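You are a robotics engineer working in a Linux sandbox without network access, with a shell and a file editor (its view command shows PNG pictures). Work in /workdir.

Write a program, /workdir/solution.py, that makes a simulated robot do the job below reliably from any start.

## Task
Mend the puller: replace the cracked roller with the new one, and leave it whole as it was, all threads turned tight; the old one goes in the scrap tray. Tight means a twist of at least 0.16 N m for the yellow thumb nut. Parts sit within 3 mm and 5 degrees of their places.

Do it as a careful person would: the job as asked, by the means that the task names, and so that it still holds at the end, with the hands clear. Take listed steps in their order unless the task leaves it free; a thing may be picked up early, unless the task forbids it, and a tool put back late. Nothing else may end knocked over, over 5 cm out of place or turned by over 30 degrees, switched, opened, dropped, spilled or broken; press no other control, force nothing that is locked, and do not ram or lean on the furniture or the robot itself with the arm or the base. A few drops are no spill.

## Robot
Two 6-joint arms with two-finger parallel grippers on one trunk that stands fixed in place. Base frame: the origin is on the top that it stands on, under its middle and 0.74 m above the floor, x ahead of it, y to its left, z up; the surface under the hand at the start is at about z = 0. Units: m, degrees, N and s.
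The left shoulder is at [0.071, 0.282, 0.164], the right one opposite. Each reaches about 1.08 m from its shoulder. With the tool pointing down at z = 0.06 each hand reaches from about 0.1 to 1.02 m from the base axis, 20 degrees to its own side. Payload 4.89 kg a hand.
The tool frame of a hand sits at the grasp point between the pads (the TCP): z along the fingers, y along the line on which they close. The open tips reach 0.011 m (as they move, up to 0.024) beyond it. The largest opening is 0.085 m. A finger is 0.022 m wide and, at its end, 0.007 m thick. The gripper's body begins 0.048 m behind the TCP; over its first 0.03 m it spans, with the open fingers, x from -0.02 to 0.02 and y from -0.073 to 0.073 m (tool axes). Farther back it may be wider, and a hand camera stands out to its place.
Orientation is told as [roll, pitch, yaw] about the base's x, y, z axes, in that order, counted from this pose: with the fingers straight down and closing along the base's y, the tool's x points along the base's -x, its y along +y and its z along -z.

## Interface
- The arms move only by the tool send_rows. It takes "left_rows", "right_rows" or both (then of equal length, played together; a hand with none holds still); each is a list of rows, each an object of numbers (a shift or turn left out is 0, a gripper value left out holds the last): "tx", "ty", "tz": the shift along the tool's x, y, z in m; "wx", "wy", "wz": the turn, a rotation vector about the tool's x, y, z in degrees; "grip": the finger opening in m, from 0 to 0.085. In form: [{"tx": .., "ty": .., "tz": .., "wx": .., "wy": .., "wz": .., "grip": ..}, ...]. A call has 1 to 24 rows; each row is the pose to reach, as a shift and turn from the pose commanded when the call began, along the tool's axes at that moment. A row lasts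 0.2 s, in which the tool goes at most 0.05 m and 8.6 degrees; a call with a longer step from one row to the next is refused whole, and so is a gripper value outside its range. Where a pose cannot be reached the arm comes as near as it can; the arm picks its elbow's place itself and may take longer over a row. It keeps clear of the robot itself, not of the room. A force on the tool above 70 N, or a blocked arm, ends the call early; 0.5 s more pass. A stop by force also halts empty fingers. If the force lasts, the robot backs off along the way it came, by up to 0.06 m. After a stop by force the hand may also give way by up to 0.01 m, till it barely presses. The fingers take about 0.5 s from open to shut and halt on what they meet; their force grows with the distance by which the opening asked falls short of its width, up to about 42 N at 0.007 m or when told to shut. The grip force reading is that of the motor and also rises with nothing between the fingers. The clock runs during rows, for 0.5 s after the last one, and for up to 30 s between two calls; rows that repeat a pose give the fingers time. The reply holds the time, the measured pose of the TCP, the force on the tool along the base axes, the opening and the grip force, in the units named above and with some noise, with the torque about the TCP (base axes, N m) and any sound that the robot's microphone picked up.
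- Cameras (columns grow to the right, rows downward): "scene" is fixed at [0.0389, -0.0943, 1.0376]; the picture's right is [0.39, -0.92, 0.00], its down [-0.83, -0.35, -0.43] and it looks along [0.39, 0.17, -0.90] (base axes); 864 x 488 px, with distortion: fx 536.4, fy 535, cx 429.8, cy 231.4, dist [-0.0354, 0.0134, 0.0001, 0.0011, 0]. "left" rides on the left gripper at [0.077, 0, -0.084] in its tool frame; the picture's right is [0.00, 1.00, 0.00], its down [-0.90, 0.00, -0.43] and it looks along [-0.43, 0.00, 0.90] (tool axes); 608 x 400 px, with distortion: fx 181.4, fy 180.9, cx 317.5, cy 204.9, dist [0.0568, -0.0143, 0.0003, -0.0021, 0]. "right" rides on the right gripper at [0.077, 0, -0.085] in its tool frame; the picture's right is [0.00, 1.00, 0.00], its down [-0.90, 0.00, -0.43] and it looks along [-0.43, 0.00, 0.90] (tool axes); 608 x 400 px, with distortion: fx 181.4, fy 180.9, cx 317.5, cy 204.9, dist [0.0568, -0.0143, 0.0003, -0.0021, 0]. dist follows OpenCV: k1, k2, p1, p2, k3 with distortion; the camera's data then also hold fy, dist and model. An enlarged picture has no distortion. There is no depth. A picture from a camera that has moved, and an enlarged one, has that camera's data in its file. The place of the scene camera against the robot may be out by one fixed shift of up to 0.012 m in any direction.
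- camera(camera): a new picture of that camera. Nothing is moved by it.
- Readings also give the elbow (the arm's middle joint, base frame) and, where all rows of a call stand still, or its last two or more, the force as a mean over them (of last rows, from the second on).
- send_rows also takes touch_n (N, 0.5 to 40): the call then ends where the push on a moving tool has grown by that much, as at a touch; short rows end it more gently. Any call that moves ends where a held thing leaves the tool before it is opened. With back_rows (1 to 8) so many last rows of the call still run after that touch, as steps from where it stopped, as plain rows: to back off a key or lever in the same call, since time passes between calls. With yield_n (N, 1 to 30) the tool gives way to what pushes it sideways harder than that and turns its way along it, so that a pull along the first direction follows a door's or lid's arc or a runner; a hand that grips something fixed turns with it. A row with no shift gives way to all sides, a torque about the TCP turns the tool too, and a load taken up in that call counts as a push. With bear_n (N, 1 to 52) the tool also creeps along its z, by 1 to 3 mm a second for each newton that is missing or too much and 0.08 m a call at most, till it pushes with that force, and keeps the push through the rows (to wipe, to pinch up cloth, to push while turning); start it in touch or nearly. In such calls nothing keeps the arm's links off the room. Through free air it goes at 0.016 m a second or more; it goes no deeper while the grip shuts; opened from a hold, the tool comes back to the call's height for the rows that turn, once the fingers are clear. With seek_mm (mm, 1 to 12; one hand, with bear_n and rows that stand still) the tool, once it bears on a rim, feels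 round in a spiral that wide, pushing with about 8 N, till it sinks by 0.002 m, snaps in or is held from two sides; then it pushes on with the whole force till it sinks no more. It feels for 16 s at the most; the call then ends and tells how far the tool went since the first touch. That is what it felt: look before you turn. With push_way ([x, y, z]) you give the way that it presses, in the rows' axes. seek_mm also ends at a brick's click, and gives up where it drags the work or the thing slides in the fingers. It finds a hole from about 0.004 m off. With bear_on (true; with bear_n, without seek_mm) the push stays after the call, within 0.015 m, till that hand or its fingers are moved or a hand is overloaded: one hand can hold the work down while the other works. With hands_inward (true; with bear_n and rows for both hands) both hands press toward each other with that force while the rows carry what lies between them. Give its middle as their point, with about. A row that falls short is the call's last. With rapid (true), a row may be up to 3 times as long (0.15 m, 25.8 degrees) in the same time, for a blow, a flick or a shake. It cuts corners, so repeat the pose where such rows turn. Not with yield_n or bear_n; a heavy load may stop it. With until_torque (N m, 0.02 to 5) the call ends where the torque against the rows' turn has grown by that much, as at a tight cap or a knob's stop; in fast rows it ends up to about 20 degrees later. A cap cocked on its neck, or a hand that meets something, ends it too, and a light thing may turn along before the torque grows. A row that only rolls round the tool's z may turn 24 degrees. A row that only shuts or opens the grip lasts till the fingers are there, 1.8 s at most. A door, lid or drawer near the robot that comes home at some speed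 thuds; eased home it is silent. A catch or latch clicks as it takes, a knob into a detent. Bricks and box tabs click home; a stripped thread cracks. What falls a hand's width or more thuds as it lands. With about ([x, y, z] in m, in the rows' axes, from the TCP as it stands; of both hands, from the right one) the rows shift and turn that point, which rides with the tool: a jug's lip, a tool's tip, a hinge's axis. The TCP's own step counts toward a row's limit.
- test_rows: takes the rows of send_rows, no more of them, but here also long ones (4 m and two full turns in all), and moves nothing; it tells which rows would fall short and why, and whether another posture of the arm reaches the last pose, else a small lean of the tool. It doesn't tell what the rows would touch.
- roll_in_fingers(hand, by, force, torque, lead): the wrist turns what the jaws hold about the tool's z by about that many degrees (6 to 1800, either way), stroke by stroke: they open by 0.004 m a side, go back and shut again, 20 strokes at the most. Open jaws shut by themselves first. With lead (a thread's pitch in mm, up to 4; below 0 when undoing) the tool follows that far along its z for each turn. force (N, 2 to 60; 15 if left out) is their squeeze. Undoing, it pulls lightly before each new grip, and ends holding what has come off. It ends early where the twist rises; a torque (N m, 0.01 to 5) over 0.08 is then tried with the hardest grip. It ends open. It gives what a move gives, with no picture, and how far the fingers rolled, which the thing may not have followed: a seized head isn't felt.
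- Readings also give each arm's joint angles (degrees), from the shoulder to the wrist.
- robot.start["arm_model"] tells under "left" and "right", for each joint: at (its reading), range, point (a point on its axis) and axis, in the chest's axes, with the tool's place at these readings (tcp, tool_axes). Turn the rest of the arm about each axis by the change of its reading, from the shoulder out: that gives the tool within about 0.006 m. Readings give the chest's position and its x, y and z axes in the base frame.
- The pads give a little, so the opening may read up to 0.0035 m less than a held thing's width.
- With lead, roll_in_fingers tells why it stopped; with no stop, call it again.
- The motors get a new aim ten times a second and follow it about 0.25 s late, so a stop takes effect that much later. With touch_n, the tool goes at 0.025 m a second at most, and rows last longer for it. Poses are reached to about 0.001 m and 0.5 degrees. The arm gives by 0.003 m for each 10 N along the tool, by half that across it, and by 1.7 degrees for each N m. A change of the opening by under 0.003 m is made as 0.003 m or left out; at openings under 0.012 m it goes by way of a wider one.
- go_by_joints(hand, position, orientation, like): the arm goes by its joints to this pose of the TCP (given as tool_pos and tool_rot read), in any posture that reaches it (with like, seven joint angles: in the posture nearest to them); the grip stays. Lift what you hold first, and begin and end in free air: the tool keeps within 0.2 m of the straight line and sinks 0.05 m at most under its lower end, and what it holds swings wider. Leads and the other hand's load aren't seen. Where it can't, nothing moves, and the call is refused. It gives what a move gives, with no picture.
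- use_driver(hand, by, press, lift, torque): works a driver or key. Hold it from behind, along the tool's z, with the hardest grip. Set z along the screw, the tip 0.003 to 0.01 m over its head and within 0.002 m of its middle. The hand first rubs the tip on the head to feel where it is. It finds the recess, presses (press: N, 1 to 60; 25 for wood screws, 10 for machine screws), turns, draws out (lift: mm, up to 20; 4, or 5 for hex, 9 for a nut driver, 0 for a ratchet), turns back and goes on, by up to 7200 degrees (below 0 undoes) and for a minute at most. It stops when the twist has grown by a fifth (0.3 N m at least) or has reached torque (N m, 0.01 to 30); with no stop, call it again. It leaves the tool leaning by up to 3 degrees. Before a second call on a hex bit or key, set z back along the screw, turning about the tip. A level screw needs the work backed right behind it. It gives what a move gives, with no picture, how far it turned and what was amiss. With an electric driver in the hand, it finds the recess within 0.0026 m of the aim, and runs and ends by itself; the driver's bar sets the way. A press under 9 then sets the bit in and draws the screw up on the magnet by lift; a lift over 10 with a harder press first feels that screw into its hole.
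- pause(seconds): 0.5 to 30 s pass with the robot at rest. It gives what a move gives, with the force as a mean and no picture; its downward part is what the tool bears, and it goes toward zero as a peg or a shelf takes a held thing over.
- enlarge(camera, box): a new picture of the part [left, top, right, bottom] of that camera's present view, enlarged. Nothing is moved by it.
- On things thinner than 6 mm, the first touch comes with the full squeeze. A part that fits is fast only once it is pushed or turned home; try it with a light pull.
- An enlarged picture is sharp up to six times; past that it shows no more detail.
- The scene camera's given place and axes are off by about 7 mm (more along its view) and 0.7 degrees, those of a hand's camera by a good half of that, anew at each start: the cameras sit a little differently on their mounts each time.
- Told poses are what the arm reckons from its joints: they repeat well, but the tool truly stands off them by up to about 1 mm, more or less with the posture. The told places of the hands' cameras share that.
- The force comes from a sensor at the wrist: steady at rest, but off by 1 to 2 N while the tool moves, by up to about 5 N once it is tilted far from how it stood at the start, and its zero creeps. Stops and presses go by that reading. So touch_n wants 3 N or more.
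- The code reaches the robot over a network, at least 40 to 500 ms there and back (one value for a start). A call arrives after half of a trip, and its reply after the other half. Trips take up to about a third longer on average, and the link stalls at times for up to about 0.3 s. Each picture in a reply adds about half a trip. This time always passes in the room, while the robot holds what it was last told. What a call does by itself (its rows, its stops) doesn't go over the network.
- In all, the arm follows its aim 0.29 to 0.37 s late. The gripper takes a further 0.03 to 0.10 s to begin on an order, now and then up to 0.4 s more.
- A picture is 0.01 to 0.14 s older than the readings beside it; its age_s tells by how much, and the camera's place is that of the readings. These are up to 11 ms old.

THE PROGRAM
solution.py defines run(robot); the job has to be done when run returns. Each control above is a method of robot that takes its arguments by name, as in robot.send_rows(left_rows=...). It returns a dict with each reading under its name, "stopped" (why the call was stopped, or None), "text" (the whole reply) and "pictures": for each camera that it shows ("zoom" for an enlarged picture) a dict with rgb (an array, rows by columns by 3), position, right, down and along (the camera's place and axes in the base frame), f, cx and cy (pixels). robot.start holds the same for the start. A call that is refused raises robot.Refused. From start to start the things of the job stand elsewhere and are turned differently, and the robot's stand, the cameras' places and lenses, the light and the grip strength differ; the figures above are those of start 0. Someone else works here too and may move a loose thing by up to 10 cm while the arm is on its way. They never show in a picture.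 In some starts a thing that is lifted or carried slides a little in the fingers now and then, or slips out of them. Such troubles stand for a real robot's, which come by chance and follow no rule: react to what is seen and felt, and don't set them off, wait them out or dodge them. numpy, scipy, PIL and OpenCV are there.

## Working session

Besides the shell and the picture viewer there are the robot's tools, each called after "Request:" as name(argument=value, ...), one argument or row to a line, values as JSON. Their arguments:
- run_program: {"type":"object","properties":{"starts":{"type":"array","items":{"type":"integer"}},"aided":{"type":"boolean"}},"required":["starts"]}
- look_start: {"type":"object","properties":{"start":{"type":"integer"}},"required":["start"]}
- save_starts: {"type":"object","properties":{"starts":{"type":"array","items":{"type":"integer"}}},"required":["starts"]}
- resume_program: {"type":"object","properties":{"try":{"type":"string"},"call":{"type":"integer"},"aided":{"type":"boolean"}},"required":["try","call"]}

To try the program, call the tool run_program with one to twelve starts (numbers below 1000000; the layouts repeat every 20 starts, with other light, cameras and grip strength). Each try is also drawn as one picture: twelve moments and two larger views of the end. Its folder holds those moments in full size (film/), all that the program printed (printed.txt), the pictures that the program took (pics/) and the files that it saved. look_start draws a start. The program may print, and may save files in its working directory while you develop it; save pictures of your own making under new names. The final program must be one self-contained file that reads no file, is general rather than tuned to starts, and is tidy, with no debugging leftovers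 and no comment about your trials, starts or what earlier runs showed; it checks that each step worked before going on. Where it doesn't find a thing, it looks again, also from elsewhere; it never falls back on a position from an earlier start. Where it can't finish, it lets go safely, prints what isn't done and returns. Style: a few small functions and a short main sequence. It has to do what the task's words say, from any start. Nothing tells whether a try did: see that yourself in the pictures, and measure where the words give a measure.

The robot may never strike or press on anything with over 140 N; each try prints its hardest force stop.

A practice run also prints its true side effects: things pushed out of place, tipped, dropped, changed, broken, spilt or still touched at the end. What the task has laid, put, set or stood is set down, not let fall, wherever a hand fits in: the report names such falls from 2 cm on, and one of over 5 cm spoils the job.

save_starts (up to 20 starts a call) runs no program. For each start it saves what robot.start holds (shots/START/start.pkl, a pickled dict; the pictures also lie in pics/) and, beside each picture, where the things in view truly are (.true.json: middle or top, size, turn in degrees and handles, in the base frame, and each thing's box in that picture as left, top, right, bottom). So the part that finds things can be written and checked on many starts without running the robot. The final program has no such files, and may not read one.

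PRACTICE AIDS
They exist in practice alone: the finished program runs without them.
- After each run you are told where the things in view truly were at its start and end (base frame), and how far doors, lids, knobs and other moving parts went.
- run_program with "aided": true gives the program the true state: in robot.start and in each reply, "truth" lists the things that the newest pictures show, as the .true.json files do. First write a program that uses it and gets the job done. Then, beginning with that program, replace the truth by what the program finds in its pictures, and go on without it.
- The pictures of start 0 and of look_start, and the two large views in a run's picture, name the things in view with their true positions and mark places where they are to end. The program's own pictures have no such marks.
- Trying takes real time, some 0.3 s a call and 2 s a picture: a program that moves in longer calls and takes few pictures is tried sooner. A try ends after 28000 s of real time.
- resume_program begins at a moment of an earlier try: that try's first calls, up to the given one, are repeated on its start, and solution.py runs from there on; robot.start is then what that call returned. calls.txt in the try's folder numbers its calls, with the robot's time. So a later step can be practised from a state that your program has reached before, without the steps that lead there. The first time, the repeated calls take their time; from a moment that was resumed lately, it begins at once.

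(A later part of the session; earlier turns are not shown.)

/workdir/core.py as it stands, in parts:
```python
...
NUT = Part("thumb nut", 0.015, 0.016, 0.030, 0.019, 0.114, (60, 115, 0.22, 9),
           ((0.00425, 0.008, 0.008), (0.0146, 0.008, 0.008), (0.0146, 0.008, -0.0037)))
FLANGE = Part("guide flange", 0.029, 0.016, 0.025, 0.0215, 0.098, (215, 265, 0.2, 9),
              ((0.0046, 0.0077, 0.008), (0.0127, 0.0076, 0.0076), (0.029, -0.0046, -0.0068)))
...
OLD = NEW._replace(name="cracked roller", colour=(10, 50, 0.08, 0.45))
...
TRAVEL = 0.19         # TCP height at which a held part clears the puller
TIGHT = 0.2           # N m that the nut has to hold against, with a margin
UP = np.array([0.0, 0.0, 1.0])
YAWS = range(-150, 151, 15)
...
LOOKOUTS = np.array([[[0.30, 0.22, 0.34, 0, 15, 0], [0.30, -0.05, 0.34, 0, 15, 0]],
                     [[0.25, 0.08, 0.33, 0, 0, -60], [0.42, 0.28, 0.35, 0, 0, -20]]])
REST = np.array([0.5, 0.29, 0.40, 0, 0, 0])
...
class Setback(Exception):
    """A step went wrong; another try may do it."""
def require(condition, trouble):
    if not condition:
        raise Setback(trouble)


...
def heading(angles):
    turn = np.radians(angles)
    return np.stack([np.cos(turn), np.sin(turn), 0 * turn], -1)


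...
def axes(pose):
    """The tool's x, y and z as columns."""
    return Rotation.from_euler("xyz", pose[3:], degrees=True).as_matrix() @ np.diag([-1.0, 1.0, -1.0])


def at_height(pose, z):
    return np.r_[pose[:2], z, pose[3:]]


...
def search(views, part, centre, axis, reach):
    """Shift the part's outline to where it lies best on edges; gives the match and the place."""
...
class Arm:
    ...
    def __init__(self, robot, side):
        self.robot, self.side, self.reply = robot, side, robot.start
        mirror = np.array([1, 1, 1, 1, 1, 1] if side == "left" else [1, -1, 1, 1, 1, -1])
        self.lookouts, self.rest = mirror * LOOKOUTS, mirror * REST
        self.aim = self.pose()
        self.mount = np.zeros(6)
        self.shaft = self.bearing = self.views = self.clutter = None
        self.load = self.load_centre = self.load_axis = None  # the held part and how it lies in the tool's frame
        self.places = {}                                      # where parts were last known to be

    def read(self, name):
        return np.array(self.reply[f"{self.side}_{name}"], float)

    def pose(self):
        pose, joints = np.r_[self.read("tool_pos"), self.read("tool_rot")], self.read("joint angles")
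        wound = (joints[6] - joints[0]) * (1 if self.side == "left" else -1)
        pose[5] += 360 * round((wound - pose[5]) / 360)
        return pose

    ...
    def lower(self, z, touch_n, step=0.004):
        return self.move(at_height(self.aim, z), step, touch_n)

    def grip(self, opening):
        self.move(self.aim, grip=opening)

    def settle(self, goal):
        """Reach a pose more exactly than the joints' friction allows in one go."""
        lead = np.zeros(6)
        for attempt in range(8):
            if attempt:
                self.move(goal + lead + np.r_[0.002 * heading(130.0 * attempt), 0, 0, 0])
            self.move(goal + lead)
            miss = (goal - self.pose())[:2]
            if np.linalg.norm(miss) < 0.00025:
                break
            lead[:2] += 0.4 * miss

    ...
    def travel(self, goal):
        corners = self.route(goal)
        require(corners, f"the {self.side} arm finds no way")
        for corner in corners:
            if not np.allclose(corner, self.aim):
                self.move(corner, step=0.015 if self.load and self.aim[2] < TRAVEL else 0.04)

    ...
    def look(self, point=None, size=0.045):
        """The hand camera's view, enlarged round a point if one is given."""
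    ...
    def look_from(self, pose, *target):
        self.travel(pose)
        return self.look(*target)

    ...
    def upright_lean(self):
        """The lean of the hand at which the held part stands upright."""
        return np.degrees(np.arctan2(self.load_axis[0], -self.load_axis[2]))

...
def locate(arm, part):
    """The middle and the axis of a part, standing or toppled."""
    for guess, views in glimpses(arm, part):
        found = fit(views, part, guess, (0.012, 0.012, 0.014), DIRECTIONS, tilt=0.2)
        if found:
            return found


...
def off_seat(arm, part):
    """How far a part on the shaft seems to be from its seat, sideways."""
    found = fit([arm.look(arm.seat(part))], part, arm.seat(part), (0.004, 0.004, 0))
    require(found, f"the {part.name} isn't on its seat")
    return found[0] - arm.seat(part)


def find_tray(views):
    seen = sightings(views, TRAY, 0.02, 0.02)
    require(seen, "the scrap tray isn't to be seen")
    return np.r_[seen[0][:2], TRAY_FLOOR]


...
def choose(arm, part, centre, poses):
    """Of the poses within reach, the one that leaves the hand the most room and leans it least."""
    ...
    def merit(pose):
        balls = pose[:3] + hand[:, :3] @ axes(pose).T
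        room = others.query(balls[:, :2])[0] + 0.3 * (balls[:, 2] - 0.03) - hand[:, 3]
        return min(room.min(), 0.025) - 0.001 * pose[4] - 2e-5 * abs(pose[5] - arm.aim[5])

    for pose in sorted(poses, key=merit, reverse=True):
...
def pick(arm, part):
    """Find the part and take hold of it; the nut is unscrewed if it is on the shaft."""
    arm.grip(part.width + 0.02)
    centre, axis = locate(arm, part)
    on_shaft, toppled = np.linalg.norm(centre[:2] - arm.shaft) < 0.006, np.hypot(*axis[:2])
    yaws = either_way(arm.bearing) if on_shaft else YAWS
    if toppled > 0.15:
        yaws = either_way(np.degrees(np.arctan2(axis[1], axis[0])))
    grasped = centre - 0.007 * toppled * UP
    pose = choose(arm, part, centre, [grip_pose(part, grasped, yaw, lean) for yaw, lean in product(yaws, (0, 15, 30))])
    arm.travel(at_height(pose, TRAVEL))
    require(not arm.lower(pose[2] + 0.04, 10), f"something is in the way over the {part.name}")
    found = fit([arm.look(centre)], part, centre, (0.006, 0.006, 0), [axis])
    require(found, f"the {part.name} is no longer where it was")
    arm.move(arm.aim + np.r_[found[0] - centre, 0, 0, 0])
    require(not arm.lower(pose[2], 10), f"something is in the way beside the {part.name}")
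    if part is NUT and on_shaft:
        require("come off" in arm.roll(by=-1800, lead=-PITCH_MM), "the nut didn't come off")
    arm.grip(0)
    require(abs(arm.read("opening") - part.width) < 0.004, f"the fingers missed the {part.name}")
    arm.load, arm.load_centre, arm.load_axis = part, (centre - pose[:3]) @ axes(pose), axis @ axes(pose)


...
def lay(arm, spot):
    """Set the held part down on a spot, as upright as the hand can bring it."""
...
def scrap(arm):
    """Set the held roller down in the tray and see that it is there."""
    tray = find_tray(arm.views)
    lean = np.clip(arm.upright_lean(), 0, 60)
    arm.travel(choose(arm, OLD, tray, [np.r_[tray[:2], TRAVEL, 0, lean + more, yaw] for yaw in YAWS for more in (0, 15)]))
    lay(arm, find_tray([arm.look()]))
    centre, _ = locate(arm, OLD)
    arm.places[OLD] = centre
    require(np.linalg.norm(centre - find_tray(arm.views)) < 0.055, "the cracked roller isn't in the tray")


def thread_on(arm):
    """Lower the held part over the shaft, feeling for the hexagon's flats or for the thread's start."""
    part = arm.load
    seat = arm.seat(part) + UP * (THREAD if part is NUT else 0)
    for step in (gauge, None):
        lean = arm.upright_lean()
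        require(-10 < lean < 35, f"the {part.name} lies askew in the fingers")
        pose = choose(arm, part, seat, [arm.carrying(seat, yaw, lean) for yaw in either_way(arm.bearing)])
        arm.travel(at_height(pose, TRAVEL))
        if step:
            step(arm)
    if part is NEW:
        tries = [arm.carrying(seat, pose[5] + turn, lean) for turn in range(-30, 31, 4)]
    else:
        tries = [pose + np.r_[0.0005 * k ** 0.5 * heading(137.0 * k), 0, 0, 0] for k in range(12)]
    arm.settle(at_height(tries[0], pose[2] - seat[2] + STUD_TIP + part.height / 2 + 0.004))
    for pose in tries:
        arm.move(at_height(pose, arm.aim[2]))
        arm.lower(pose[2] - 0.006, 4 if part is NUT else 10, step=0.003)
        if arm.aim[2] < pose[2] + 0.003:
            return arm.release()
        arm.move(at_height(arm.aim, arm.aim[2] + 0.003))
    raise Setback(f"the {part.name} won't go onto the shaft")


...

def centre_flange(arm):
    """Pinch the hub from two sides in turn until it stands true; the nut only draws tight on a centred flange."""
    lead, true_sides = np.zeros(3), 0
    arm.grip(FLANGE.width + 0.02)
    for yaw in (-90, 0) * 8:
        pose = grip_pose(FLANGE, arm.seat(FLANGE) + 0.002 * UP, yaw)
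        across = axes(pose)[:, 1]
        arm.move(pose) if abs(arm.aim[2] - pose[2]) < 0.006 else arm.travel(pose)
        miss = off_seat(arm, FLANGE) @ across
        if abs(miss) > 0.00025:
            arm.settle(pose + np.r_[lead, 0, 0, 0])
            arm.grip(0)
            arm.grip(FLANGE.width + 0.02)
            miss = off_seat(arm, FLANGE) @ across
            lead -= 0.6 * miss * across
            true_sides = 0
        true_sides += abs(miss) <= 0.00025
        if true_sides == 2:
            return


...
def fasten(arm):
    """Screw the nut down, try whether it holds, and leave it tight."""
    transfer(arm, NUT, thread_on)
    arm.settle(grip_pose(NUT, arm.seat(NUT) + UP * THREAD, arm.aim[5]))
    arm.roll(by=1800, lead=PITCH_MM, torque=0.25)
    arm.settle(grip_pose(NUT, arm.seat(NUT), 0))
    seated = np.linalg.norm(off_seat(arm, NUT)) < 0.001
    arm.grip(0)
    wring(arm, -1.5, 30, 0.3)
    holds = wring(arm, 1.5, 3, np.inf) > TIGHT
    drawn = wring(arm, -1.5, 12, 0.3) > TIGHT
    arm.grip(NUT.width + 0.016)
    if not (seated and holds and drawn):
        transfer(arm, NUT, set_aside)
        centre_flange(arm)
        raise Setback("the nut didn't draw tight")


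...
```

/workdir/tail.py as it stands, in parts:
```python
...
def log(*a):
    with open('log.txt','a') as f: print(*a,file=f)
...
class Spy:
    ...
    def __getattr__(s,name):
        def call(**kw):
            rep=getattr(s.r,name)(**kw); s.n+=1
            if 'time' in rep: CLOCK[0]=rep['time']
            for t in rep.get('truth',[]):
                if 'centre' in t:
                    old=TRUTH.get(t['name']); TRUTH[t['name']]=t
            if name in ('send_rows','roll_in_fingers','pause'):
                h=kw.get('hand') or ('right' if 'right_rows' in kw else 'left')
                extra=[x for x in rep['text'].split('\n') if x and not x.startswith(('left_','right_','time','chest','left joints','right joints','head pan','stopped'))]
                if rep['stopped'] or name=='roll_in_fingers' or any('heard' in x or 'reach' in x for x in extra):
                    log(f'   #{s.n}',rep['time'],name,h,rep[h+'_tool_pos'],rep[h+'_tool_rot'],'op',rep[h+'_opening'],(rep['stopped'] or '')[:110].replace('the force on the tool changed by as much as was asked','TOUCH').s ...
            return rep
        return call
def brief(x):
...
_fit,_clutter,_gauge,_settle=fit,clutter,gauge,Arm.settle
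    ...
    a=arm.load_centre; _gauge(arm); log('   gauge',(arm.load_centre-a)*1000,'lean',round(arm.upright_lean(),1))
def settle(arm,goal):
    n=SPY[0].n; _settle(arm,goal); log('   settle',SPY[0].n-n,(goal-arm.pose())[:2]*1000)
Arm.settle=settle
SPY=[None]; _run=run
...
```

```bash
cd /workdir && sed -n '12,200p' runs/047_start10/log.txt | sed 's/array//g' | cut -c1-215
```

```text
   choose left thumb nut [0.2997 0.0749 0.1138] <6> -> [ 0.2997  0.0749  0.1328  0.      0.     90.    ]
   fit 20 thumb nut 1 guess [0.2997 0.0749 0.1138] -> (([0.2997, 0.0747, 0.1138]), ([-0.  , -0.01,  1.  ]), 0.56) ([0.3, 0.074, 0.114], -90.0, 0) 0.0
   #164 257.0 roll_in_fingers left [0.2998, 0.0741, 0.1349] [-0.5, -0.4, 110.6] op 0.0445  ['fingers rolled: -741.0', 'strokes: 6']
   #165 321.3 roll_in_fingers left [0.3002, 0.0745, 0.1377] [0.3, -0.5, 110.5] op 0.0449  ['fingers rolled: -720.0', 'strokes: 5']
   #166 381.8 roll_in_fingers left [0.2998, 0.0739, 0.1451] [0.1, 0.4, 110.4] op 0.03 it has come off its thread and is still held ['fingers rolled: -720.0', 'strokes: 5']
== #169 383.0 lay left [0.2398 0.2346 0.    ]
   choose left thumb nut [0.2398 0.2346 0.    ] <42> -> [  0.2399   0.2346   0.027    0.       0.3079 -15.    ]
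   #175 397.0 send_rows left [0.2398, 0.2345, 0.0265] [-0.1, 0.5, -14.8] op 0.03 stopped in row 18 (left hand): TOUCH []
== #176 398.5 pick left guide flange
   sightings (view view) guide flange -> ([0.298 0.072 0.083])
   fit 22 guide flange 2 guess [0.2998 0.0746 0.098 ] -> (([0.2996, 0.0746, 0.0979]), ([-0.  , -0.01,  1.  ]), 0.37) ([0.3, 0.074, 0.098], -90.0, 0) 2.1
   choose left guide flange [0.2996 0.0746 0.0979] <6> -> [ 0.2996  0.0746  0.1193  0.      0.     90.    ]
   fit 23 guide flange 1 guess [0.2996 0.0746 0.0979] -> (([0.2997, 0.0744, 0.0979]), ([-0.  , -0.01,  1.  ]), 0.43) ([0.3, 0.074, 0.098], -90.0, 0) 0.0
== #207 438.5 lay left [0.3798 0.2746 0.    ]
   choose left guide flange [0.3798 0.2746 0.    ] <42> -> [  0.3798   0.2743   0.0295   0.       0.7861 -90.    ]
   #214 455.0 send_rows left [0.3803, 0.2741, 0.029] [0.3, 0.8, -89.8] op 0.025 stopped in row 18 (left hand): TOUCH []
== #219 465.0 pick right cracked roller
   sightings (view view) cracked roller -> ([0.298 0.072 0.071] [0.208 0.348 0.035] [0.442 0.096 0.047])
   fit 25 cracked roller 2 guess [0.2993 0.0742 0.07  ] -> (([0.2989, 0.0742, 0.0694]), ([0., 0., 1.]), 0.47) ([0.3, 0.074, 0.07], -90.0, 0) 1.2
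   choose right cracked roller [0.2989 0.0742 0.0694] <6> -> [ 0.2989  0.0742  0.0873  0.      0.     90.    ]
   fit 26 cracked roller 1 guess [0.2989 0.0742 0.0694] -> (([0.2997, 0.0745, 0.0694]), ([0., 0., 1.]), 0.47) ([0.3, 0.074, 0.07], -90.0, 0) 0.0
== #247 503.9 scrap right
   sightings (view view) scrap tray 0.02 0.02 -> ([ 0.298 -0.216  0.02 ])
   choose right cracked roller [ 0.298 -0.216  0.004] <42> -> [ 0.298 -0.216  0.19   0.     0.    90.   ]
   sightings (view) scrap tray 0.02 0.02 -> ([ 0.298 -0.234  0.02 ])
== #253 511.2 lay right [ 0.298 -0.234  0.004]
   choose right cracked roller [ 0.298 -0.234  0.004] <42> -> [  0.298   -0.234    0.0421   0.       0.     150.    ]
   #258 521.8 send_rows right [0.2985, -0.236, 0.0398] [0.0, 0.3, 149.9] op 0.0499 stopped in row 19 (right hand): TOUCH []
   sightings (view view) cracked roller -> ([ 0.202  0.402 -0.049] [0.208 0.348 0.017] [ 0.298 -0.24   0.035] [0.442 0.096 0.047])
   fit 28 cracked roller 2 guess [ 0.2986 -0.236   0.0218] -> (([ 0.2961, -0.2349,  0.0237]), ([-0.01, -0.  ,  1.  ]), 0.49) ([0.297, -0.235, 0.024], -30.0, 0) 1.3
   sightings (view view) scrap tray 0.02 0.02 -> ([ 0.298 -0.216  0.02 ])
== #281 553.1 pick left new roller
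   sightings (view view) new roller -> ([0.208 0.348 0.011] [ 0.292 -0.216  0.023])
   fit 30 new roller 2 guess [0.208 0.348 0.011] -> (([0.2121, 0.3448, 0.0203]), ([0.02, 0.  , 1.  ]), 0.57) ([0.213, 0.344, 0.02], 154.0, 0) 1.3
   choose left new roller [0.2121 0.3448 0.0203] <63> -> [  0.215    0.3419   0.0397   0.      15.     -45.    ]
   fit 31 new roller 1 guess [0.2121 0.3448 0.0203] -> (([0.2121, 0.345 , 0.0203]), ([0.02, 0.  , 1.  ]), 0.61) ([0.213, 0.344, 0.02], 154.0, 0) 0.0
== #346 608.7 thread_on left
   choose left new roller [0.2998 0.0746 0.07  ] ([  0.2998   0.0707   0.0895   0.      14.3637 -90.    ] [ 0.2998  0.0786  0.0895  0.     14.3637 90.    ]) -> [  0.2998   0.0707   0.0895   0.      14.3637 -90.    ]
   fit 32 new roller 1 guess [0.2998 0.0746 0.1705] -> (([0.2983, 0.0739, 0.1685]), ([0.  , 0.01, 1.  ]), 0.59) ([0.298, 0.073, 0.169], 109.0, 1) 0.1
   gauge [-1.1778 -0.2171  1.2335] lean 15.2
   choose left new roller [0.2998 0.0746 0.07  ] ([  0.3      0.0712   0.0909   0.      15.241  -90.    ] [ 0.2996  0.078   0.0909  0.     15.241  90.    ]) -> [  0.3      0.0712   0.0909   0.      15.241  -90.    ]
   settle 15 [-0.4022  0.2754]
   #374 646.6 send_rows left [0.2982, 0.0715, 0.1235] [0.2, 15.8, -119.9] op 0.0488 stopped in row 3 (left hand): TOUCH []
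   #377 650.9 send_rows left [0.2985, 0.0713, 0.1233] [0.2, 15.2, -116.1] op 0.0488 stopped in row 4 (left hand): TOUCH []
   #380 657.4 send_rows left [0.2989, 0.0715, 0.0904] [-0.3, 15.0, -112.3] op 0.0488 stopped in row 14 (left hand): TOUCH []
   fit 33 new roller 1 guess [0.2998 0.0746 0.07  ] -> (([0.2999, 0.0751, 0.07  ]), ([-0.,  0.,  1.]), 0.53) ([0.3, 0.074, 0.07], 86.0, 0) 0.0
   off_seat left new roller -> [ 0.      0.0005 -0.    ]
== #384 660.2 pick left guide flange
   sightings (view view) guide flange -> ()
   fit 35 guide flange 2 guess [0.3804 0.2744 0.0076] -> (([0.3808, 0.2782, 0.0034]), ([-0.01, -0.02,  1.  ]), 0.25) ([0.38, 0.274, 0.008], 90.0, 0) 2.0
   choose left guide flange [0.3808 0.2782 0.0034] <63> -> [0.3808 0.2782 0.0247 0.     0.     0.    ]
   fit 36 guide flange 1 guess [0.3808 0.2782 0.0034] -> None ([0.38, 0.274, 0.008], 90.0, 0) 0.0
!!  pick the guide flange is no longer where it was
== #411 699.8 pick left guide flange
   sightings (view view) guide flange -> ()
   sightings (view view) guide flange -> ([ 0.382  0.276 -0.007])
   #435 730.2 send_rows left [0.2494, 0.0802, 0.3306] [-0.2, 0.0, -60.0] op 0.0449 stopped in row 7 (left hand): the held thing left the tool ['heard: thud, thud']
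!!  pick the left arm was held up
== #435 730.2 pick left guide flange
   sightings (view view) guide flange -> ([ 0.382  0.276 -0.007])
   fit 40 guide flange 2 guess [ 0.382  0.276 -0.007] -> (([0.3791, 0.274 , 0.009 ]), ([-0.01, -0.02,  1.  ]), 0.43) ([0.38, 0.274, 0.008], 90.0, 0) 1.8
   choose left guide flange [0.3791 0.274  0.009 ] <63> -> [0.3791 0.274  0.0304 0.     0.     0.    ]
   fit 41 guide flange 1 guess [0.3791 0.274  0.009 ] -> (([0.3791, 0.2742, 0.009 ]), ([-0.01, -0.02,  1.  ]), 0.46) ([0.38, 0.274, 0.008], 90.0, 0) 0.0
== #464 772.1 thread_on left
   choose left guide flange [0.2998 0.0746 0.098 ] ([  0.2998   0.0744   0.1193   0.       0.5808 -90.    ] [ 0.2998  0.0749  0.1193  0.      0.5808 90.    ]) -> [ 0.2998  0.0749  0.1193  0.      0.5808 90.    ]
   fit 42 guide flange 1 guess [0.2998 0.0746 0.1687] -> (([0.2994, 0.0765, 0.1668]), ([-0.  , -0.01,  1.  ]), 0.41) ([0.3, 0.076, 0.167], -180.0, 0) 0.2
   gauge [-1.5958  0.4619  1.6526] lean 1.0
   choose left guide flange [0.2998 0.0746 0.098 ] ([  0.2994   0.0758   0.121    0.       0.9609 -90.    ] [ 0.3003  0.0734  0.121   0.      0.9609 90.    ]) -> [ 0.3003  0.0734  0.121   0.      0.9609 90.    ]
   settle 15 [-0.1229 -0.3722]
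== #492 810.2 centre_flange left
   fit 43 guide flange 1 guess [0.2998 0.0746 0.098 ] -> (([0.2997, 0.0767, 0.098 ]), ([ 0., -0.,  1.]), 0.24) ([0.3, 0.074, 0.095], 180.0, 0) 0.0
   off_seat left guide flange -> [-0.0001  0.002  -0.    ]
   fit 44 guide flange 1 guess [0.2998 0.0746 0.098 ] -> (([0.2975, 0.0746, 0.098 ]), ([-0.,  0.,  1.]), 0.24) ([0.3, 0.074, 0.095], 180.0, 0) 0.0
   off_seat left guide flange -> [-0.0023 -0.     -0.    ]
== #505 829.0 fasten left
== #505 829.0 pick left thumb nut
   sightings (view view) thumb nut -> ([0.238 0.234 0.011])
   fit 46 thumb nut 2 guess [0.2396 0.2345 0.0075] -> (([0.2393, 0.2349, 0.0083]), ([ 0.02, -0.01,  1.  ]), 0.58) ([0.24, 0.234, 0.008], 166.0, 0) 2.1
   choose left thumb nut [0.2393 0.2349 0.0083] <63> -> [  0.2393   0.2349   0.0272   0.       0.     -90.    ]
   fit 47 thumb nut 1 guess [0.2393 0.2349 0.0083] -> None ([0.263, 0.181, 0.008], 160.0, 0) 0.0
!!  pick the thumb nut is no longer where it was
!!  fasten the thumb nut is no longer where it was
== #532 868.2 fasten left
== #532 868.2 pick left thumb nut
   sightings (view view) thumb nut -> ([0.262 0.18  0.011])
   fit 49 thumb nut 2 guess [0.262 0.18  0.011] -> (([0.2626, 0.1821, 0.008 ]), ([-0.01,  0.01,  1.  ]), 0.55) ([0.263, 0.181, 0.008], 160.0, 0) 2.1
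   choose left thumb nut [0.2626 0.1821 0.008 ] <63> -> [ 0.2626  0.1821  0.0269  0.      0.     60.    ]
   fit 50 thumb nut 1 guess [0.2626 0.1821 0.008 ] -> (([0.2626, 0.1816, 0.008 ]), ([-0.01,  0.01,  1.  ]), 0.58) ([0.263, 0.181, 0.008], 160.0, 0) 0.0
== #562 915.4 thread_on left
   choose left thumb nut [0.2998 0.0746 0.122 ] ([  0.2998   0.0747   0.1409   0.      -0.0838 -90.    ] [ 0.2998  0.0746  0.1409  0.     -0.0838 90.    ]) -> [ 0.2998  0.0746  0.1409  0.     -0.0838 90.    ]
   fit 51 thumb nut 1 guess [0.2998 0.0746 0.1711] -> (([0.2993, 0.0752, 0.1697]), ([ 0.  , -0.02,  1.  ]), 0.46) ([0.299, 0.074, 0.171], -169.0, 0) 0.2
   gauge [-0.2979  0.2852  0.9959] lean 1.0
   choose left thumb nut [0.2998 0.0746 0.122 ] ([  0.2995   0.0746   0.1419   0.       0.9994 -90.    ] [ 0.3001  0.0747  0.1419  0.      0.9994 90.    ]) -> [ 0.3001  0.0747  0.1419  0.      0.9994 90.    ]
   settle 5 [ 0.1003 -0.2128]
   #579 936.0 send_rows left [0.3003, 0.075, 0.1408] [-0.1, 0.8, 89.9] op 0.0293 stopped in row 6 (left hand): TOUCH []
   settle 7 [-0.0849 -0.0623]
   #588 1013.1 roll_in_fingers left [0.3003, 0.0742, 0.1365] [-0.6, 0.5, 169.2] op 0.0441  ['fingers rolled: 1180.0', 'strokes: 7']
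   #589 1078.3 roll_in_fingers left [0.2999, 0.0743, 0.1335] [-0.2, 0.3, 169.3] op 0.0441  ['fingers rolled: 900.0', 'strokes: 6']
   #590 1102.3 roll_in_fingers left [0.3, 0.0742, 0.1333] [0.0, 0.0, -102.0] op 0.0437 the twist at the wrist rose to the torque asked for ['fingers rolled: 80.0', 'strokes: 3']
   settle 11 [-0.1849 -0.0623]
   fit 52 thumb nut 1 guess [0.2998 0.0746 0.114 ] -> (([0.3   , 0.0746, 0.114 ]), ([-0.,  0.,  1.]), 0.43) ([0.3, 0.074, 0.114], -162.0, 0) 0.0
   off_seat left thumb nut -> [ 0.0002 -0.     -0.    ]
   wring left -1.5 30 0.3 -> 0.31
   wring left 1.5 3 inf -> 0.28
   wring left -1.5 12 0.3 -> 0.66
END 1146.2 calls 622 real 898
```

```bash
cd /workdir && python - <<'EOF'
s=open('core.py').read()
def rep(a,b):
    global s
    assert s.count(a)==1,(s.count(a),a); s=s.replace(a,b)
rep('''        self.lookouts, self.rest = mirror * LOOKOUTS, mirror * REST
''','''        self.lookouts, self.rest, self.easy_yaw = mirror * LOOKOUTS, mirror * REST, mirror[5] * -45
''')
rep("abs(pose[5] - arm.aim[5])\n","abs(pose[5] - arm.easy_yaw)\n")
rep('''    def settle(self, goal):
        """Reach a pose more exactly than the joints' friction allows in one go."""''','''    def settle(self, goal, slack=(0.0004, 0.0004)):
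        """Reach a pose within the slack along the tool's x and y, against the friction of the joints."""''')
rep('''            miss = (goal - self.pose())[:2]
            if np.linalg.norm(miss) < 0.00025:
''','''            miss = (goal - self.pose())[:2]
            if all(np.abs(miss @ axes(goal)[:2, :2]) < slack):
''')
rep('''    arm.grip(part.width + 0.02)
    centre, axis = locate(arm, part)
''','''    centre, axis = locate(arm, part)
''')
rep('''    arm.travel(at_height(pose, TRAVEL))
    require(not arm.lower(pose[2] + 0.04''','''    arm.travel(at_height(pose, TRAVEL))
    arm.grip(part.width + 0.018)
    require(not arm.lower(pose[2] + 0.04''')
rep('''    require(abs(arm.read("opening") - part.width) < 0.004, f"the fingers missed the {part.name}")
''','''    if abs(arm.read("opening") - part.width) > 0.004:
        arm.grip(part.width + 0.018)
        raise Setback(f"the fingers missed the {part.name}")
''')
rep('''    lean = np.clip(arm.upright_lean(), 0, 60)
    arm.travel(choose(arm, OLD, tray, [np.r_[tray[:2], TRAVEL, 0, lean + more, yaw] for yaw in YAWS for more in (0, 15)]))
    lay(arm, find_tray([arm.look()]))
''','''    beside = tray + 0.05 * heading(arm.aim[5])
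    lay(arm, find_tray([arm.look_from(np.r_[beside[:2], TRAVEL, arm.aim[3:]])]))
''')
rep('''        arm.lower(pose[2] - 0.006, 4 if part is NUT else 10, step=0.003)
''','''        require(arm.lower(pose[2] - 0.008, 4 if part is NUT else 10, 0.003), f"the {part.name} found no footing")
''')
rep('''    arm.grip(FLANGE.width + 0.02)
    for yaw in (-90, 0) * 8:''','''    for yaw in (-90, 0) * 8:''')
rep('''            arm.settle(pose + np.r_[lead, 0, 0, 0])
            arm.grip(0)
            arm.grip(FLANGE.width + 0.02)''','''            arm.settle(pose + np.r_[lead, 0, 0, 0], (0.001, 0.00015))
            arm.grip(0)
            arm.grip(FLANGE.width + 0.016)''')
rep('''    centre_flange(arm)


def wring''','''    require(np.linalg.norm(off_seat(arm, FLANGE)) < 0.002, "the flange isn't down on its seat")
    centre_flange(arm)


def wring''')
rep('''    wring(arm, -1.5, 30, 0.3)
    holds = wring(arm, 1.5, 3, np.inf) > TIGHT
    drawn = wring(arm, -1.5, 12, 0.3) > TIGHT
''','''    wring(arm, -1, 40, 0.28)
    holds = wring(arm, 1, 5, np.inf) > TIGHT
    drawn = wring(arm, -1, 7, 0.28) > TIGHT
''')
rep("TIGHT = 0.2 ","TIGHT = 0.17")
open('core.py','w').write(s)
t=open('tail.py').read()
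t=t.replace("def settle(arm,goal):\n    n=SPY[0].n; _settle(arm,goal)","def settle(arm,goal,*a):\n    n=SPY[0].n; _settle(arm,goal,*a)")
t=t.replace("            return rep\n","""            if name=='send_rows' and len(kw.get('left_rows',[]))==1 and abs(abs(kw['left_rows'][0]['wz'])-1)<0.01: log('      tq',rep['left_tool_rot'][2],rep['left_torque'][2])
            return rep
""")
open('tail.py','w').write(t)
EOF
cat core.py tail.py > solution.py; cat > lg.py <<'EOF'
import sys,re,glob
pat=sys.argv[2] if len(sys.argv)>2 else r'^==|^!!|heard|slipped|None \(|END|Traceback'
for d in sorted(glob.glob(f'runs/{sys.argv[1]}/log.txt')):
    print('#####',d.split('/')[1])
    for l in open(d):
        if re.search(pat,l): print(re.sub(r' +',' ',l.replace('array','').rstrip())[:210])
EOF
```

```text
(no output)
```

Request:
run_program(
  starts=[0,10,11,301,302,303,304,305,307,308,309,312],
  aided=true,
)

```text
start 0: the program ran to its end; ended at 862 s after 552 calls; force stops 0; side effects: none; picture: runs/048_start0/film.png
truly, at the start (base frame, m): new roller middle [0.343, 0.23, 0.02], turned 41.0 degrees; guide flange middle [0.3, 0.024, 0.098], turned -90.0 degrees; yellow thumb nut middle [0.3, 0.024, 0.114], turned -90.0 degrees; cracked roller middle [0.3, 0.024, 0.07], turned -90.0 degrees; scrap tray top [0.3, -0.27, 0.004], turned 90.0 degrees; leaflet middle [0.546, -0.043, 0.133], turned -93.0 degrees; thread cone middle [0.453, -0.4, 0.068], turned 3.0 degrees; scrap tray middle [0.3, -0.27, 0.015], turned -90.0 degrees
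truly, at the end (base frame, m): new roller middle [0.3, 0.024, 0.07], turned -89.0 degrees; guide flange middle [0.3, 0.024, 0.098], turned -90.0 degrees; yellow thumb nut middle [0.3, 0.024, 0.114], turned 4.0 degrees; cracked roller middle [0.298, -0.27, 0.024], turned -150.0 degrees; scrap tray top [0.3, -0.27, 0.004], turned 90.0 degrees; thread cone middle [0.453, -0.4, 0.068], turned 3.0 degrees; leaflet middle [0.546, -0.043, 0.133], turned -93.0 degrees; scrap tray middle [0.3, -0.27, 0.015], turned -90.0 degrees

start 10: the program ran to its end; ended at 1105 s after 613 calls; force stops 0; side effects: none; picture: runs/048_start10/film.png
truly, at the start (base frame, m): new roller middle [0.213, 0.344, 0.02], turned 154.0 degrees; guide flange middle [0.3, 0.074, 0.098], turned -90.0 degrees; yellow thumb nut middle [0.3, 0.074, 0.114], turned -90.0 degrees; cracked roller middle [0.3, 0.074, 0.07], turned -90.0 degrees; scrap tray top [0.3, -0.22, 0.004], turned 90.0 degrees; leaflet middle [0.545, -0.027, 0.133], turned -77.0 degrees; thread cone middle [0.453, -0.35, 0.068], turned 3.0 degrees
truly, at the end (base frame, m): new roller middle [0.3, 0.074, 0.07], turned 84.0 degrees; guide flange middle [0.3, 0.074, 0.098], turned -105.0 degrees; yellow thumb nut middle [0.3, 0.074, 0.114], turned -166.0 degrees; cracked roller middle [0.299, -0.217, 0.024], turned -165.0 degrees; scrap tray top [0.3, -0.22, 0.004], turned 90.0 degrees; thread cone middle [0.453, -0.35, 0.068], turned 3.0 degrees; leaflet middle [0.545, -0.027, 0.133], turned -77.0 degrees; scrap tray middle [0.3, -0.22, 0.015], turned -90.0 degrees
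fasten: the thumb nut slipped out of the fingers

start 11: the program ran to its end; ended at 957 s after 671 calls; force stops 0; side effects: none; picture: runs/048_start11/film.png
truly, at the start (base frame, m): new roller middle [0.05, 0.21, 0.02], turned -44.0 degrees; guide flange middle [0.2, -0.026, 0.098], turned -90.0 degrees; yellow thumb nut middle [0.2, -0.026, 0.114], turned -90.0 degrees; cracked roller middle [0.2, -0.026, 0.07], turned -90.0 degrees; scrap tray top [0.2, -0.32, 0.004], turned 90.0 degrees; leaflet middle [0.496, -0.183, 0.133], turned -90.0 degrees; thread cone middle [0.353, -0.45, 0.068], turned 3.0 degrees
truly, at the end (base frame, m): new roller middle [0.2, -0.026, 0.07], turned 30.0 degrees; guide flange middle [0.2, -0.026, 0.098], turned -180.0 degrees; yellow thumb nut middle [0.2, -0.026, 0.114], turned 92.0 degrees; cracked roller middle [0.194, -0.322, 0.024], turned -149.0 degrees; scrap tray top [0.2, -0.32, 0.004], turned 90.0 degrees; leaflet middle [0.496, -0.183, 0.133], turned -90.0 degrees; thread cone middle [0.353, -0.45, 0.068], turned 3.0 degrees

start 301: the program ran to its end; ended at 689 s after 400 calls; force stops 4, the hardest at 90 N; side effects: none; picture: runs/048_start301/film.png
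truly, at the start (base frame, m): new roller middle [0.373, 0.108, 0.02], turned 21.0 degrees; guide flange middle [0.25, 0.074, 0.098], turned -90.0 degrees; yellow thumb nut middle [0.25, 0.074, 0.114], turned -90.0 degrees; cracked roller middle [0.25, 0.074, 0.07], turned -90.0 degrees; scrap tray top [0.25, -0.22, 0.004], turned 90.0 degrees; leaflet middle [0.54, -0.061, 0.133], turned -89.0 degrees; thread cone middle [0.403, -0.35, 0.068], turned 3.0 degrees
truly, at the end (base frame, m): new roller middle [0.25, 0.074, 0.07], turned 30.0 degrees; guide flange middle [0.151, 0.174, 0.008], turned -45.0 degrees; yellow thumb nut middle [0.13, 0.073, 0.008], turned 152.0 degrees; cracked roller middle [0.249, -0.216, 0.024], turned -165.0 degrees; scrap tray top [0.25, -0.22, 0.004], turned 90.0 degrees; thread cone middle [0.403, -0.35, 0.068], turned 3.0 degrees; leaflet middle [0.54, -0.061, 0.133], turned -89.0 degrees
fit_roller: the new roller won't go onto the shaft
fit_roller: the left arm was held up
fit_roller: the left arm was held up
fit_roller: the left arm was held up
fit_roller: the left arm was held up
Not done: fit the new roller; fit the flange; screw the nut tight
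withdraw: the new roller slipped out of the fingers

start 302: the program ran to its end; ended at 652 s after 463 calls; force stops 0; side effects: wp roller is still touched; picture: runs/048_start302/film.png
truly, at the start (base frame, m): new roller middle [0.18, 0.127, 0.02], turned 170.0 degrees; guide flange middle [0.3, 0.024, 0.098], turned -90.0 degrees; yellow thumb nut middle [0.3, 0.024, 0.114], turned -90.0 degrees; cracked roller middle [0.3, 0.024, 0.07], turned -90.0 degrees; scrap tray top [0.3, -0.27, 0.004], turned 90.0 degrees; leaflet middle [0.546, 0.106, 0.133], turned -80.0 degrees; thread cone middle [0.453, -0.4, 0.068], turned 3.0 degrees; scrap tray middle [0.3, -0.27, 0.015], turned -90.0 degrees
truly, at the end (base frame, m): new roller middle [0.422, -0.056, 0.056], turned -159.0 degrees; guide flange middle [0.36, 0.164, 0.008], turned 15.0 degrees; yellow thumb nut middle [0.181, 0.024, 0.008], turned 138.0 degrees; cracked roller middle [0.298, -0.271, 0.024], turned -150.0 degrees; scrap tray top [0.3, -0.27, 0.004], turned 90.0 degrees; leaflet middle [0.546, 0.106, 0.133], turned -80.0 degrees; scrap tray middle [0.3, -0.27, 0.015], turned -90.0 degrees; thread cone middle [0.453, -0.4, 0.068], turned 3.0 degrees
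fit_roller: the new roller won't go onto the shaft
fit_roller: the new roller found no footing
fit_roller: the new roller found no footing
fit_roller: the new roller found no footing
fit_roller: the new roller found no footing
Not done: fit the new roller; fit the flange; screw the nut tight
withdraw: the new roller found no footing
withdraw: the new roller found no footing
withdraw: the new roller found no footing
withdraw: the new roller found no footing
withdraw: the new roller found no footing

start 303: the program ran to its end; ended at 856 s after 560 calls; force stops 0; side effects: none; picture: runs/048_start303/film.png
truly, at the start (base frame, m): new roller middle [0.215, 0.143, 0.02], turned -180.0 degrees; guide flange middle [0.25, -0.026, 0.098], turned -90.0 degrees; yellow thumb nut middle [0.25, -0.026, 0.114], turned -90.0 degrees; cracked roller middle [0.25, -0.026, 0.07], turned -90.0 degrees; scrap tray top [0.25, -0.32, 0.004], turned 90.0 degrees; leaflet middle [0.571, 0.042, 0.133], turned -91.0 degrees; thread cone middle [0.403, -0.45, 0.068], turned 3.0 degrees
truly, at the end (base frame, m): new roller middle [0.25, -0.026, 0.07], turned 24.0 degrees; guide flange middle [0.25, -0.026, 0.098], turned -90.0 degrees; yellow thumb nut middle [0.25, -0.026, 0.114], turned 97.0 degrees; cracked roller middle [0.244, -0.32, 0.024], turned -180.0 degrees; scrap tray top [0.249, -0.32, 0.004], turned 90.0 degrees; thread cone middle [0.403, -0.45, 0.068], turned 3.0 degrees; leaflet middle [0.571, 0.042, 0.133], turned -91.0 degrees
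fit_roller: the new roller slipped out of the fingers

start 304: the program ran to its end; ended at 445 s after 631 calls; force stops 0; side effects: none; picture: runs/048_start304/film.png
truly, at the start (base frame, m): new roller middle [0.244, 0.246, 0.02], turned 52.0 degrees; guide flange middle [0.3, 0.074, 0.098], turned -90.0 degrees; yellow thumb nut middle [0.3, 0.074, 0.114], turned -90.0 degrees; cracked roller middle [0.3, 0.074, 0.07], turned -90.0 degrees; scrap tray top [0.3, -0.22, 0.004], turned 90.0 degrees; leaflet middle [0.564, -0.008, 0.133], turned -106.0 degrees; thread cone middle [0.453, -0.35, 0.068], turned 3.0 degrees; scrap tray middle [0.3, -0.22, 0.015], turned -90.0 degrees
truly, at the end (base frame, m): new roller middle [0.244, 0.246, 0.02], turned 52.0 degrees; guide flange middle [0.3, 0.074, 0.098], turned -90.0 degrees; yellow thumb nut middle [0.061, -0.014, 0.008], turned 56.0 degrees; cracked roller middle [0.3, 0.074, 0.07], turned -90.0 degrees; scrap tray top [0.3, -0.22, 0.004], turned 90.0 degrees; thread cone middle [0.453, -0.35, 0.068], turned 3.0 degrees; leaflet middle [0.564, -0.008, 0.133], turned -106.0 degrees; scrap tray middle [0.3, -0.22, 0.015], turned -90.0 degrees
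transfer: the thumb nut slipped out of the fingers
transfer: no pose for the thumb nut is in reach
transfer: no pose for the thumb nut is in reach
transfer: no pose for the thumb nut is in reach
transfer: no pose for the thumb nut is in reach
Not done: take off the nut; take off the flange; put the cracked roller in the tray; fit the new roller; fit the flange; screw the nut tight

start 305: the program ran to its end; ended at 929 s after 577 calls; force stops 0; side effects: none; picture: runs/048_start305/film.png
truly, at the start (base frame, m): new roller middle [0.138, 0.084, 0.02], turned -60.0 degrees; guide flange middle [0.25, 0.074, 0.098], turned -90.0 degrees; yellow thumb nut middle [0.25, 0.074, 0.114], turned -90.0 degrees; cracked roller middle [0.25, 0.074, 0.07], turned -90.0 degrees; scrap tray top [0.25, -0.22, 0.004], turned 90.0 degrees; leaflet middle [0.504, 0.08, 0.133], turned -94.0 degrees; thread cone middle [0.403, -0.35, 0.068], turned 3.0 degrees
truly, at the end (base frame, m): new roller middle [0.25, 0.074, 0.07], turned -150.0 degrees; guide flange middle [0.25, 0.074, 0.098], turned -90.0 degrees; yellow thumb nut middle [0.25, 0.074, 0.114], turned 103.0 degrees; cracked roller middle [0.25, -0.215, 0.024], turned -165.0 degrees; scrap tray top [0.25, -0.22, 0.004], turned 90.0 degrees; thread cone middle [0.403, -0.35, 0.068], turned 3.0 degrees; leaflet middle [0.504, 0.08, 0.133], turned -94.0 degrees
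transfer: the thumb nut slipped out of the fingers

start 307: the program ran to its end; ended at 801 s after 642 calls; force stops 0; side effects: wp scrap was pushed out of place; picture: runs/048_start307/film.png
truly, at the start (base frame, m): new roller middle [0.333, 0.173, 0.02], turned -170.0 degrees; guide flange middle [0.25, 0.074, 0.098], turned -90.0 degrees; yellow thumb nut middle [0.25, 0.074, 0.114], turned -90.0 degrees; cracked roller middle [0.25, 0.074, 0.07], turned -90.0 degrees; scrap tray top [0.25, -0.22, 0.004], turned 90.0 degrees; leaflet middle [0.494, 0.081, 0.133], turned -85.0 degrees; thread cone middle [0.403, -0.35, 0.068], turned 3.0 degrees; scrap tray middle [0.25, -0.22, 0.015], turned -90.0 degrees
truly, at the end (base frame, m): new roller middle [0.31, 0.211, 0.02], turned -60.0 degrees; guide flange middle [0.15, 0.174, 0.008], turned -45.0 degrees; yellow thumb nut middle [0.131, 0.072, 0.008], turned 152.0 degrees; cracked roller middle [0.25, 0.074, 0.07], turned -92.0 degrees; scrap tray top [0.249, -0.273, 0.004], turned 89.0 degrees; thread cone middle [0.403, -0.35, 0.068], turned 3.0 degrees; leaflet middle [0.494, 0.081, 0.133], turned -85.0 degrees
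transfer: the cracked roller slipped out of the fingers
fit_roller: the new roller slipped out of the fingers
fit_roller: the new roller slipped out of the fingers
fit_roller: the new roller lies askew in the fingers
fit_roller: the new roller won't go onto the shaft
fit_roller: the new roller won't go onto the shaft
Not done: fit the new roller; fit the flange; screw the nut tight

start 308: the program ran to its end; ended at 968 s after 524 calls; force stops 0; side effects: none; picture: runs/048_start308/film.png
truly, at the start (base frame, m): new roller middle [0.387, 0.253, 0.02], turned 10.0 degrees; guide flange middle [0.3, 0.124, 0.098], turned -90.0 degrees; yellow thumb nut middle [0.3, 0.124, 0.114], turned -90.0 degrees; cracked roller middle [0.3, 0.124, 0.07], turned -90.0 degrees; scrap tray top [0.3, -0.17, 0.004], turned 90.0 degrees; leaflet middle [0.547, 0.197, 0.133], turned -94.0 degrees; thread cone middle [0.453, -0.3, 0.068], turned 3.0 degrees; scrap tray middle [0.3, -0.17, 0.015], turned -90.0 degrees
truly, at the end (base frame, m): new roller middle [0.3, 0.124, 0.07], turned 27.0 degrees; guide flange middle [0.3, 0.124, 0.098], turned -75.0 degrees; yellow thumb nut middle [0.3, 0.124, 0.114], turned 67.0 degrees; cracked roller middle [0.3, -0.169, 0.024], turned -165.0 degrees; scrap tray top [0.3, -0.17, 0.004], turned 90.0 degrees; leaflet middle [0.547, 0.197, 0.133], turned -94.0 degrees; thread cone middle [0.453, -0.3, 0.068], turned 3.0 degrees
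fasten: the thumb nut is no longer where it was

start 309: the program ran to its end; ended at 877 s after 550 calls; force stops 0; side effects: none; picture: runs/048_start309/film.png
truly, at the start (base frame, m): new roller middle [0.18, 0.023, 0.02], turned 49.0 degrees; guide flange middle [0.3, 0.074, 0.098], turned -90.0 degrees; yellow thumb nut middle [0.3, 0.074, 0.114], turned -90.0 degrees; cracked roller middle [0.3, 0.074, 0.07], turned -90.0 degrees; scrap tray top [0.3, -0.22, 0.004], turned 90.0 degrees; leaflet middle [0.516, 0.104, 0.133], turned -95.0 degrees; thread cone middle [0.453, -0.35, 0.068], turned 3.0 degrees; scrap tray middle [0.3, -0.22, 0.015], turned -90.0 degrees
truly, at the end (base frame, m): new roller middle [0.3, 0.074, 0.07], turned -92.0 degrees; guide flange middle [0.3, 0.074, 0.098], turned -90.0 degrees; yellow thumb nut middle [0.3, 0.074, 0.114], turned 94.0 degrees; cracked roller middle [0.303, -0.216, 0.024], turned -135.0 degrees; scrap tray top [0.3, -0.22, 0.004], turned 90.0 degrees; thread cone middle [0.453, -0.35, 0.068], turned 3.0 degrees; leaflet middle [0.516, 0.104, 0.133], turned -95.0 degrees; scrap tray middle [0.3, -0.22, 0.015], turned -90.0 degrees
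fit_roller: something is in the way beside the new roller

start 312: the program ran to its end; ended at 934 s after 792 calls; force stops 0; side effects: none; picture: runs/048_start312/film.png
truly, at the start (base frame, m): new roller middle [0.356, 0.154, 0.02], turned 98.0 degrees; guide flange middle [0.25, 0.124, 0.098], turned -90.0 degrees; yellow thumb nut middle [0.25, 0.124, 0.114], turned -90.0 degrees; cracked roller middle [0.25, 0.124, 0.07], turned -90.0 degrees; scrap tray top [0.25, -0.17, 0.004], turned 90.0 degrees; leaflet middle [0.55, 0.163, 0.133], turned -94.0 degrees; thread cone middle [0.403, -0.3, 0.068], turned 3.0 degrees
truly, at the end (base frame, m): new roller middle [0.131, 0.044, 0.02], turned -105.0 degrees; guide flange middle [0.31, 0.264, 0.008], turned -60.0 degrees; yellow thumb nut middle [0.131, 0.123, 0.008], turned 153.0 degrees; cracked roller middle [0.25, 0.124, 0.07], turned -95.0 degrees; scrap tray top [0.251, -0.171, 0.004], turned 90.0 degrees; leaflet middle [0.55, 0.163, 0.133], turned -94.0 degrees; thread cone middle [0.403, -0.3, 0.068], turned 3.0 degrees
transfer: the cracked roller slipped out of the fingers
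fit_roller: the new roller slipped out of the fingers
fit_roller: the new roller won't go onto the shaft
fit_roller: the new roller won't go onto the shaft
fit_roller: the new roller won't go onto the shaft
fit_roller: the new roller won't go onto the shaft
Not done: fit the new roller; fit the flange; screw the nut tight
```

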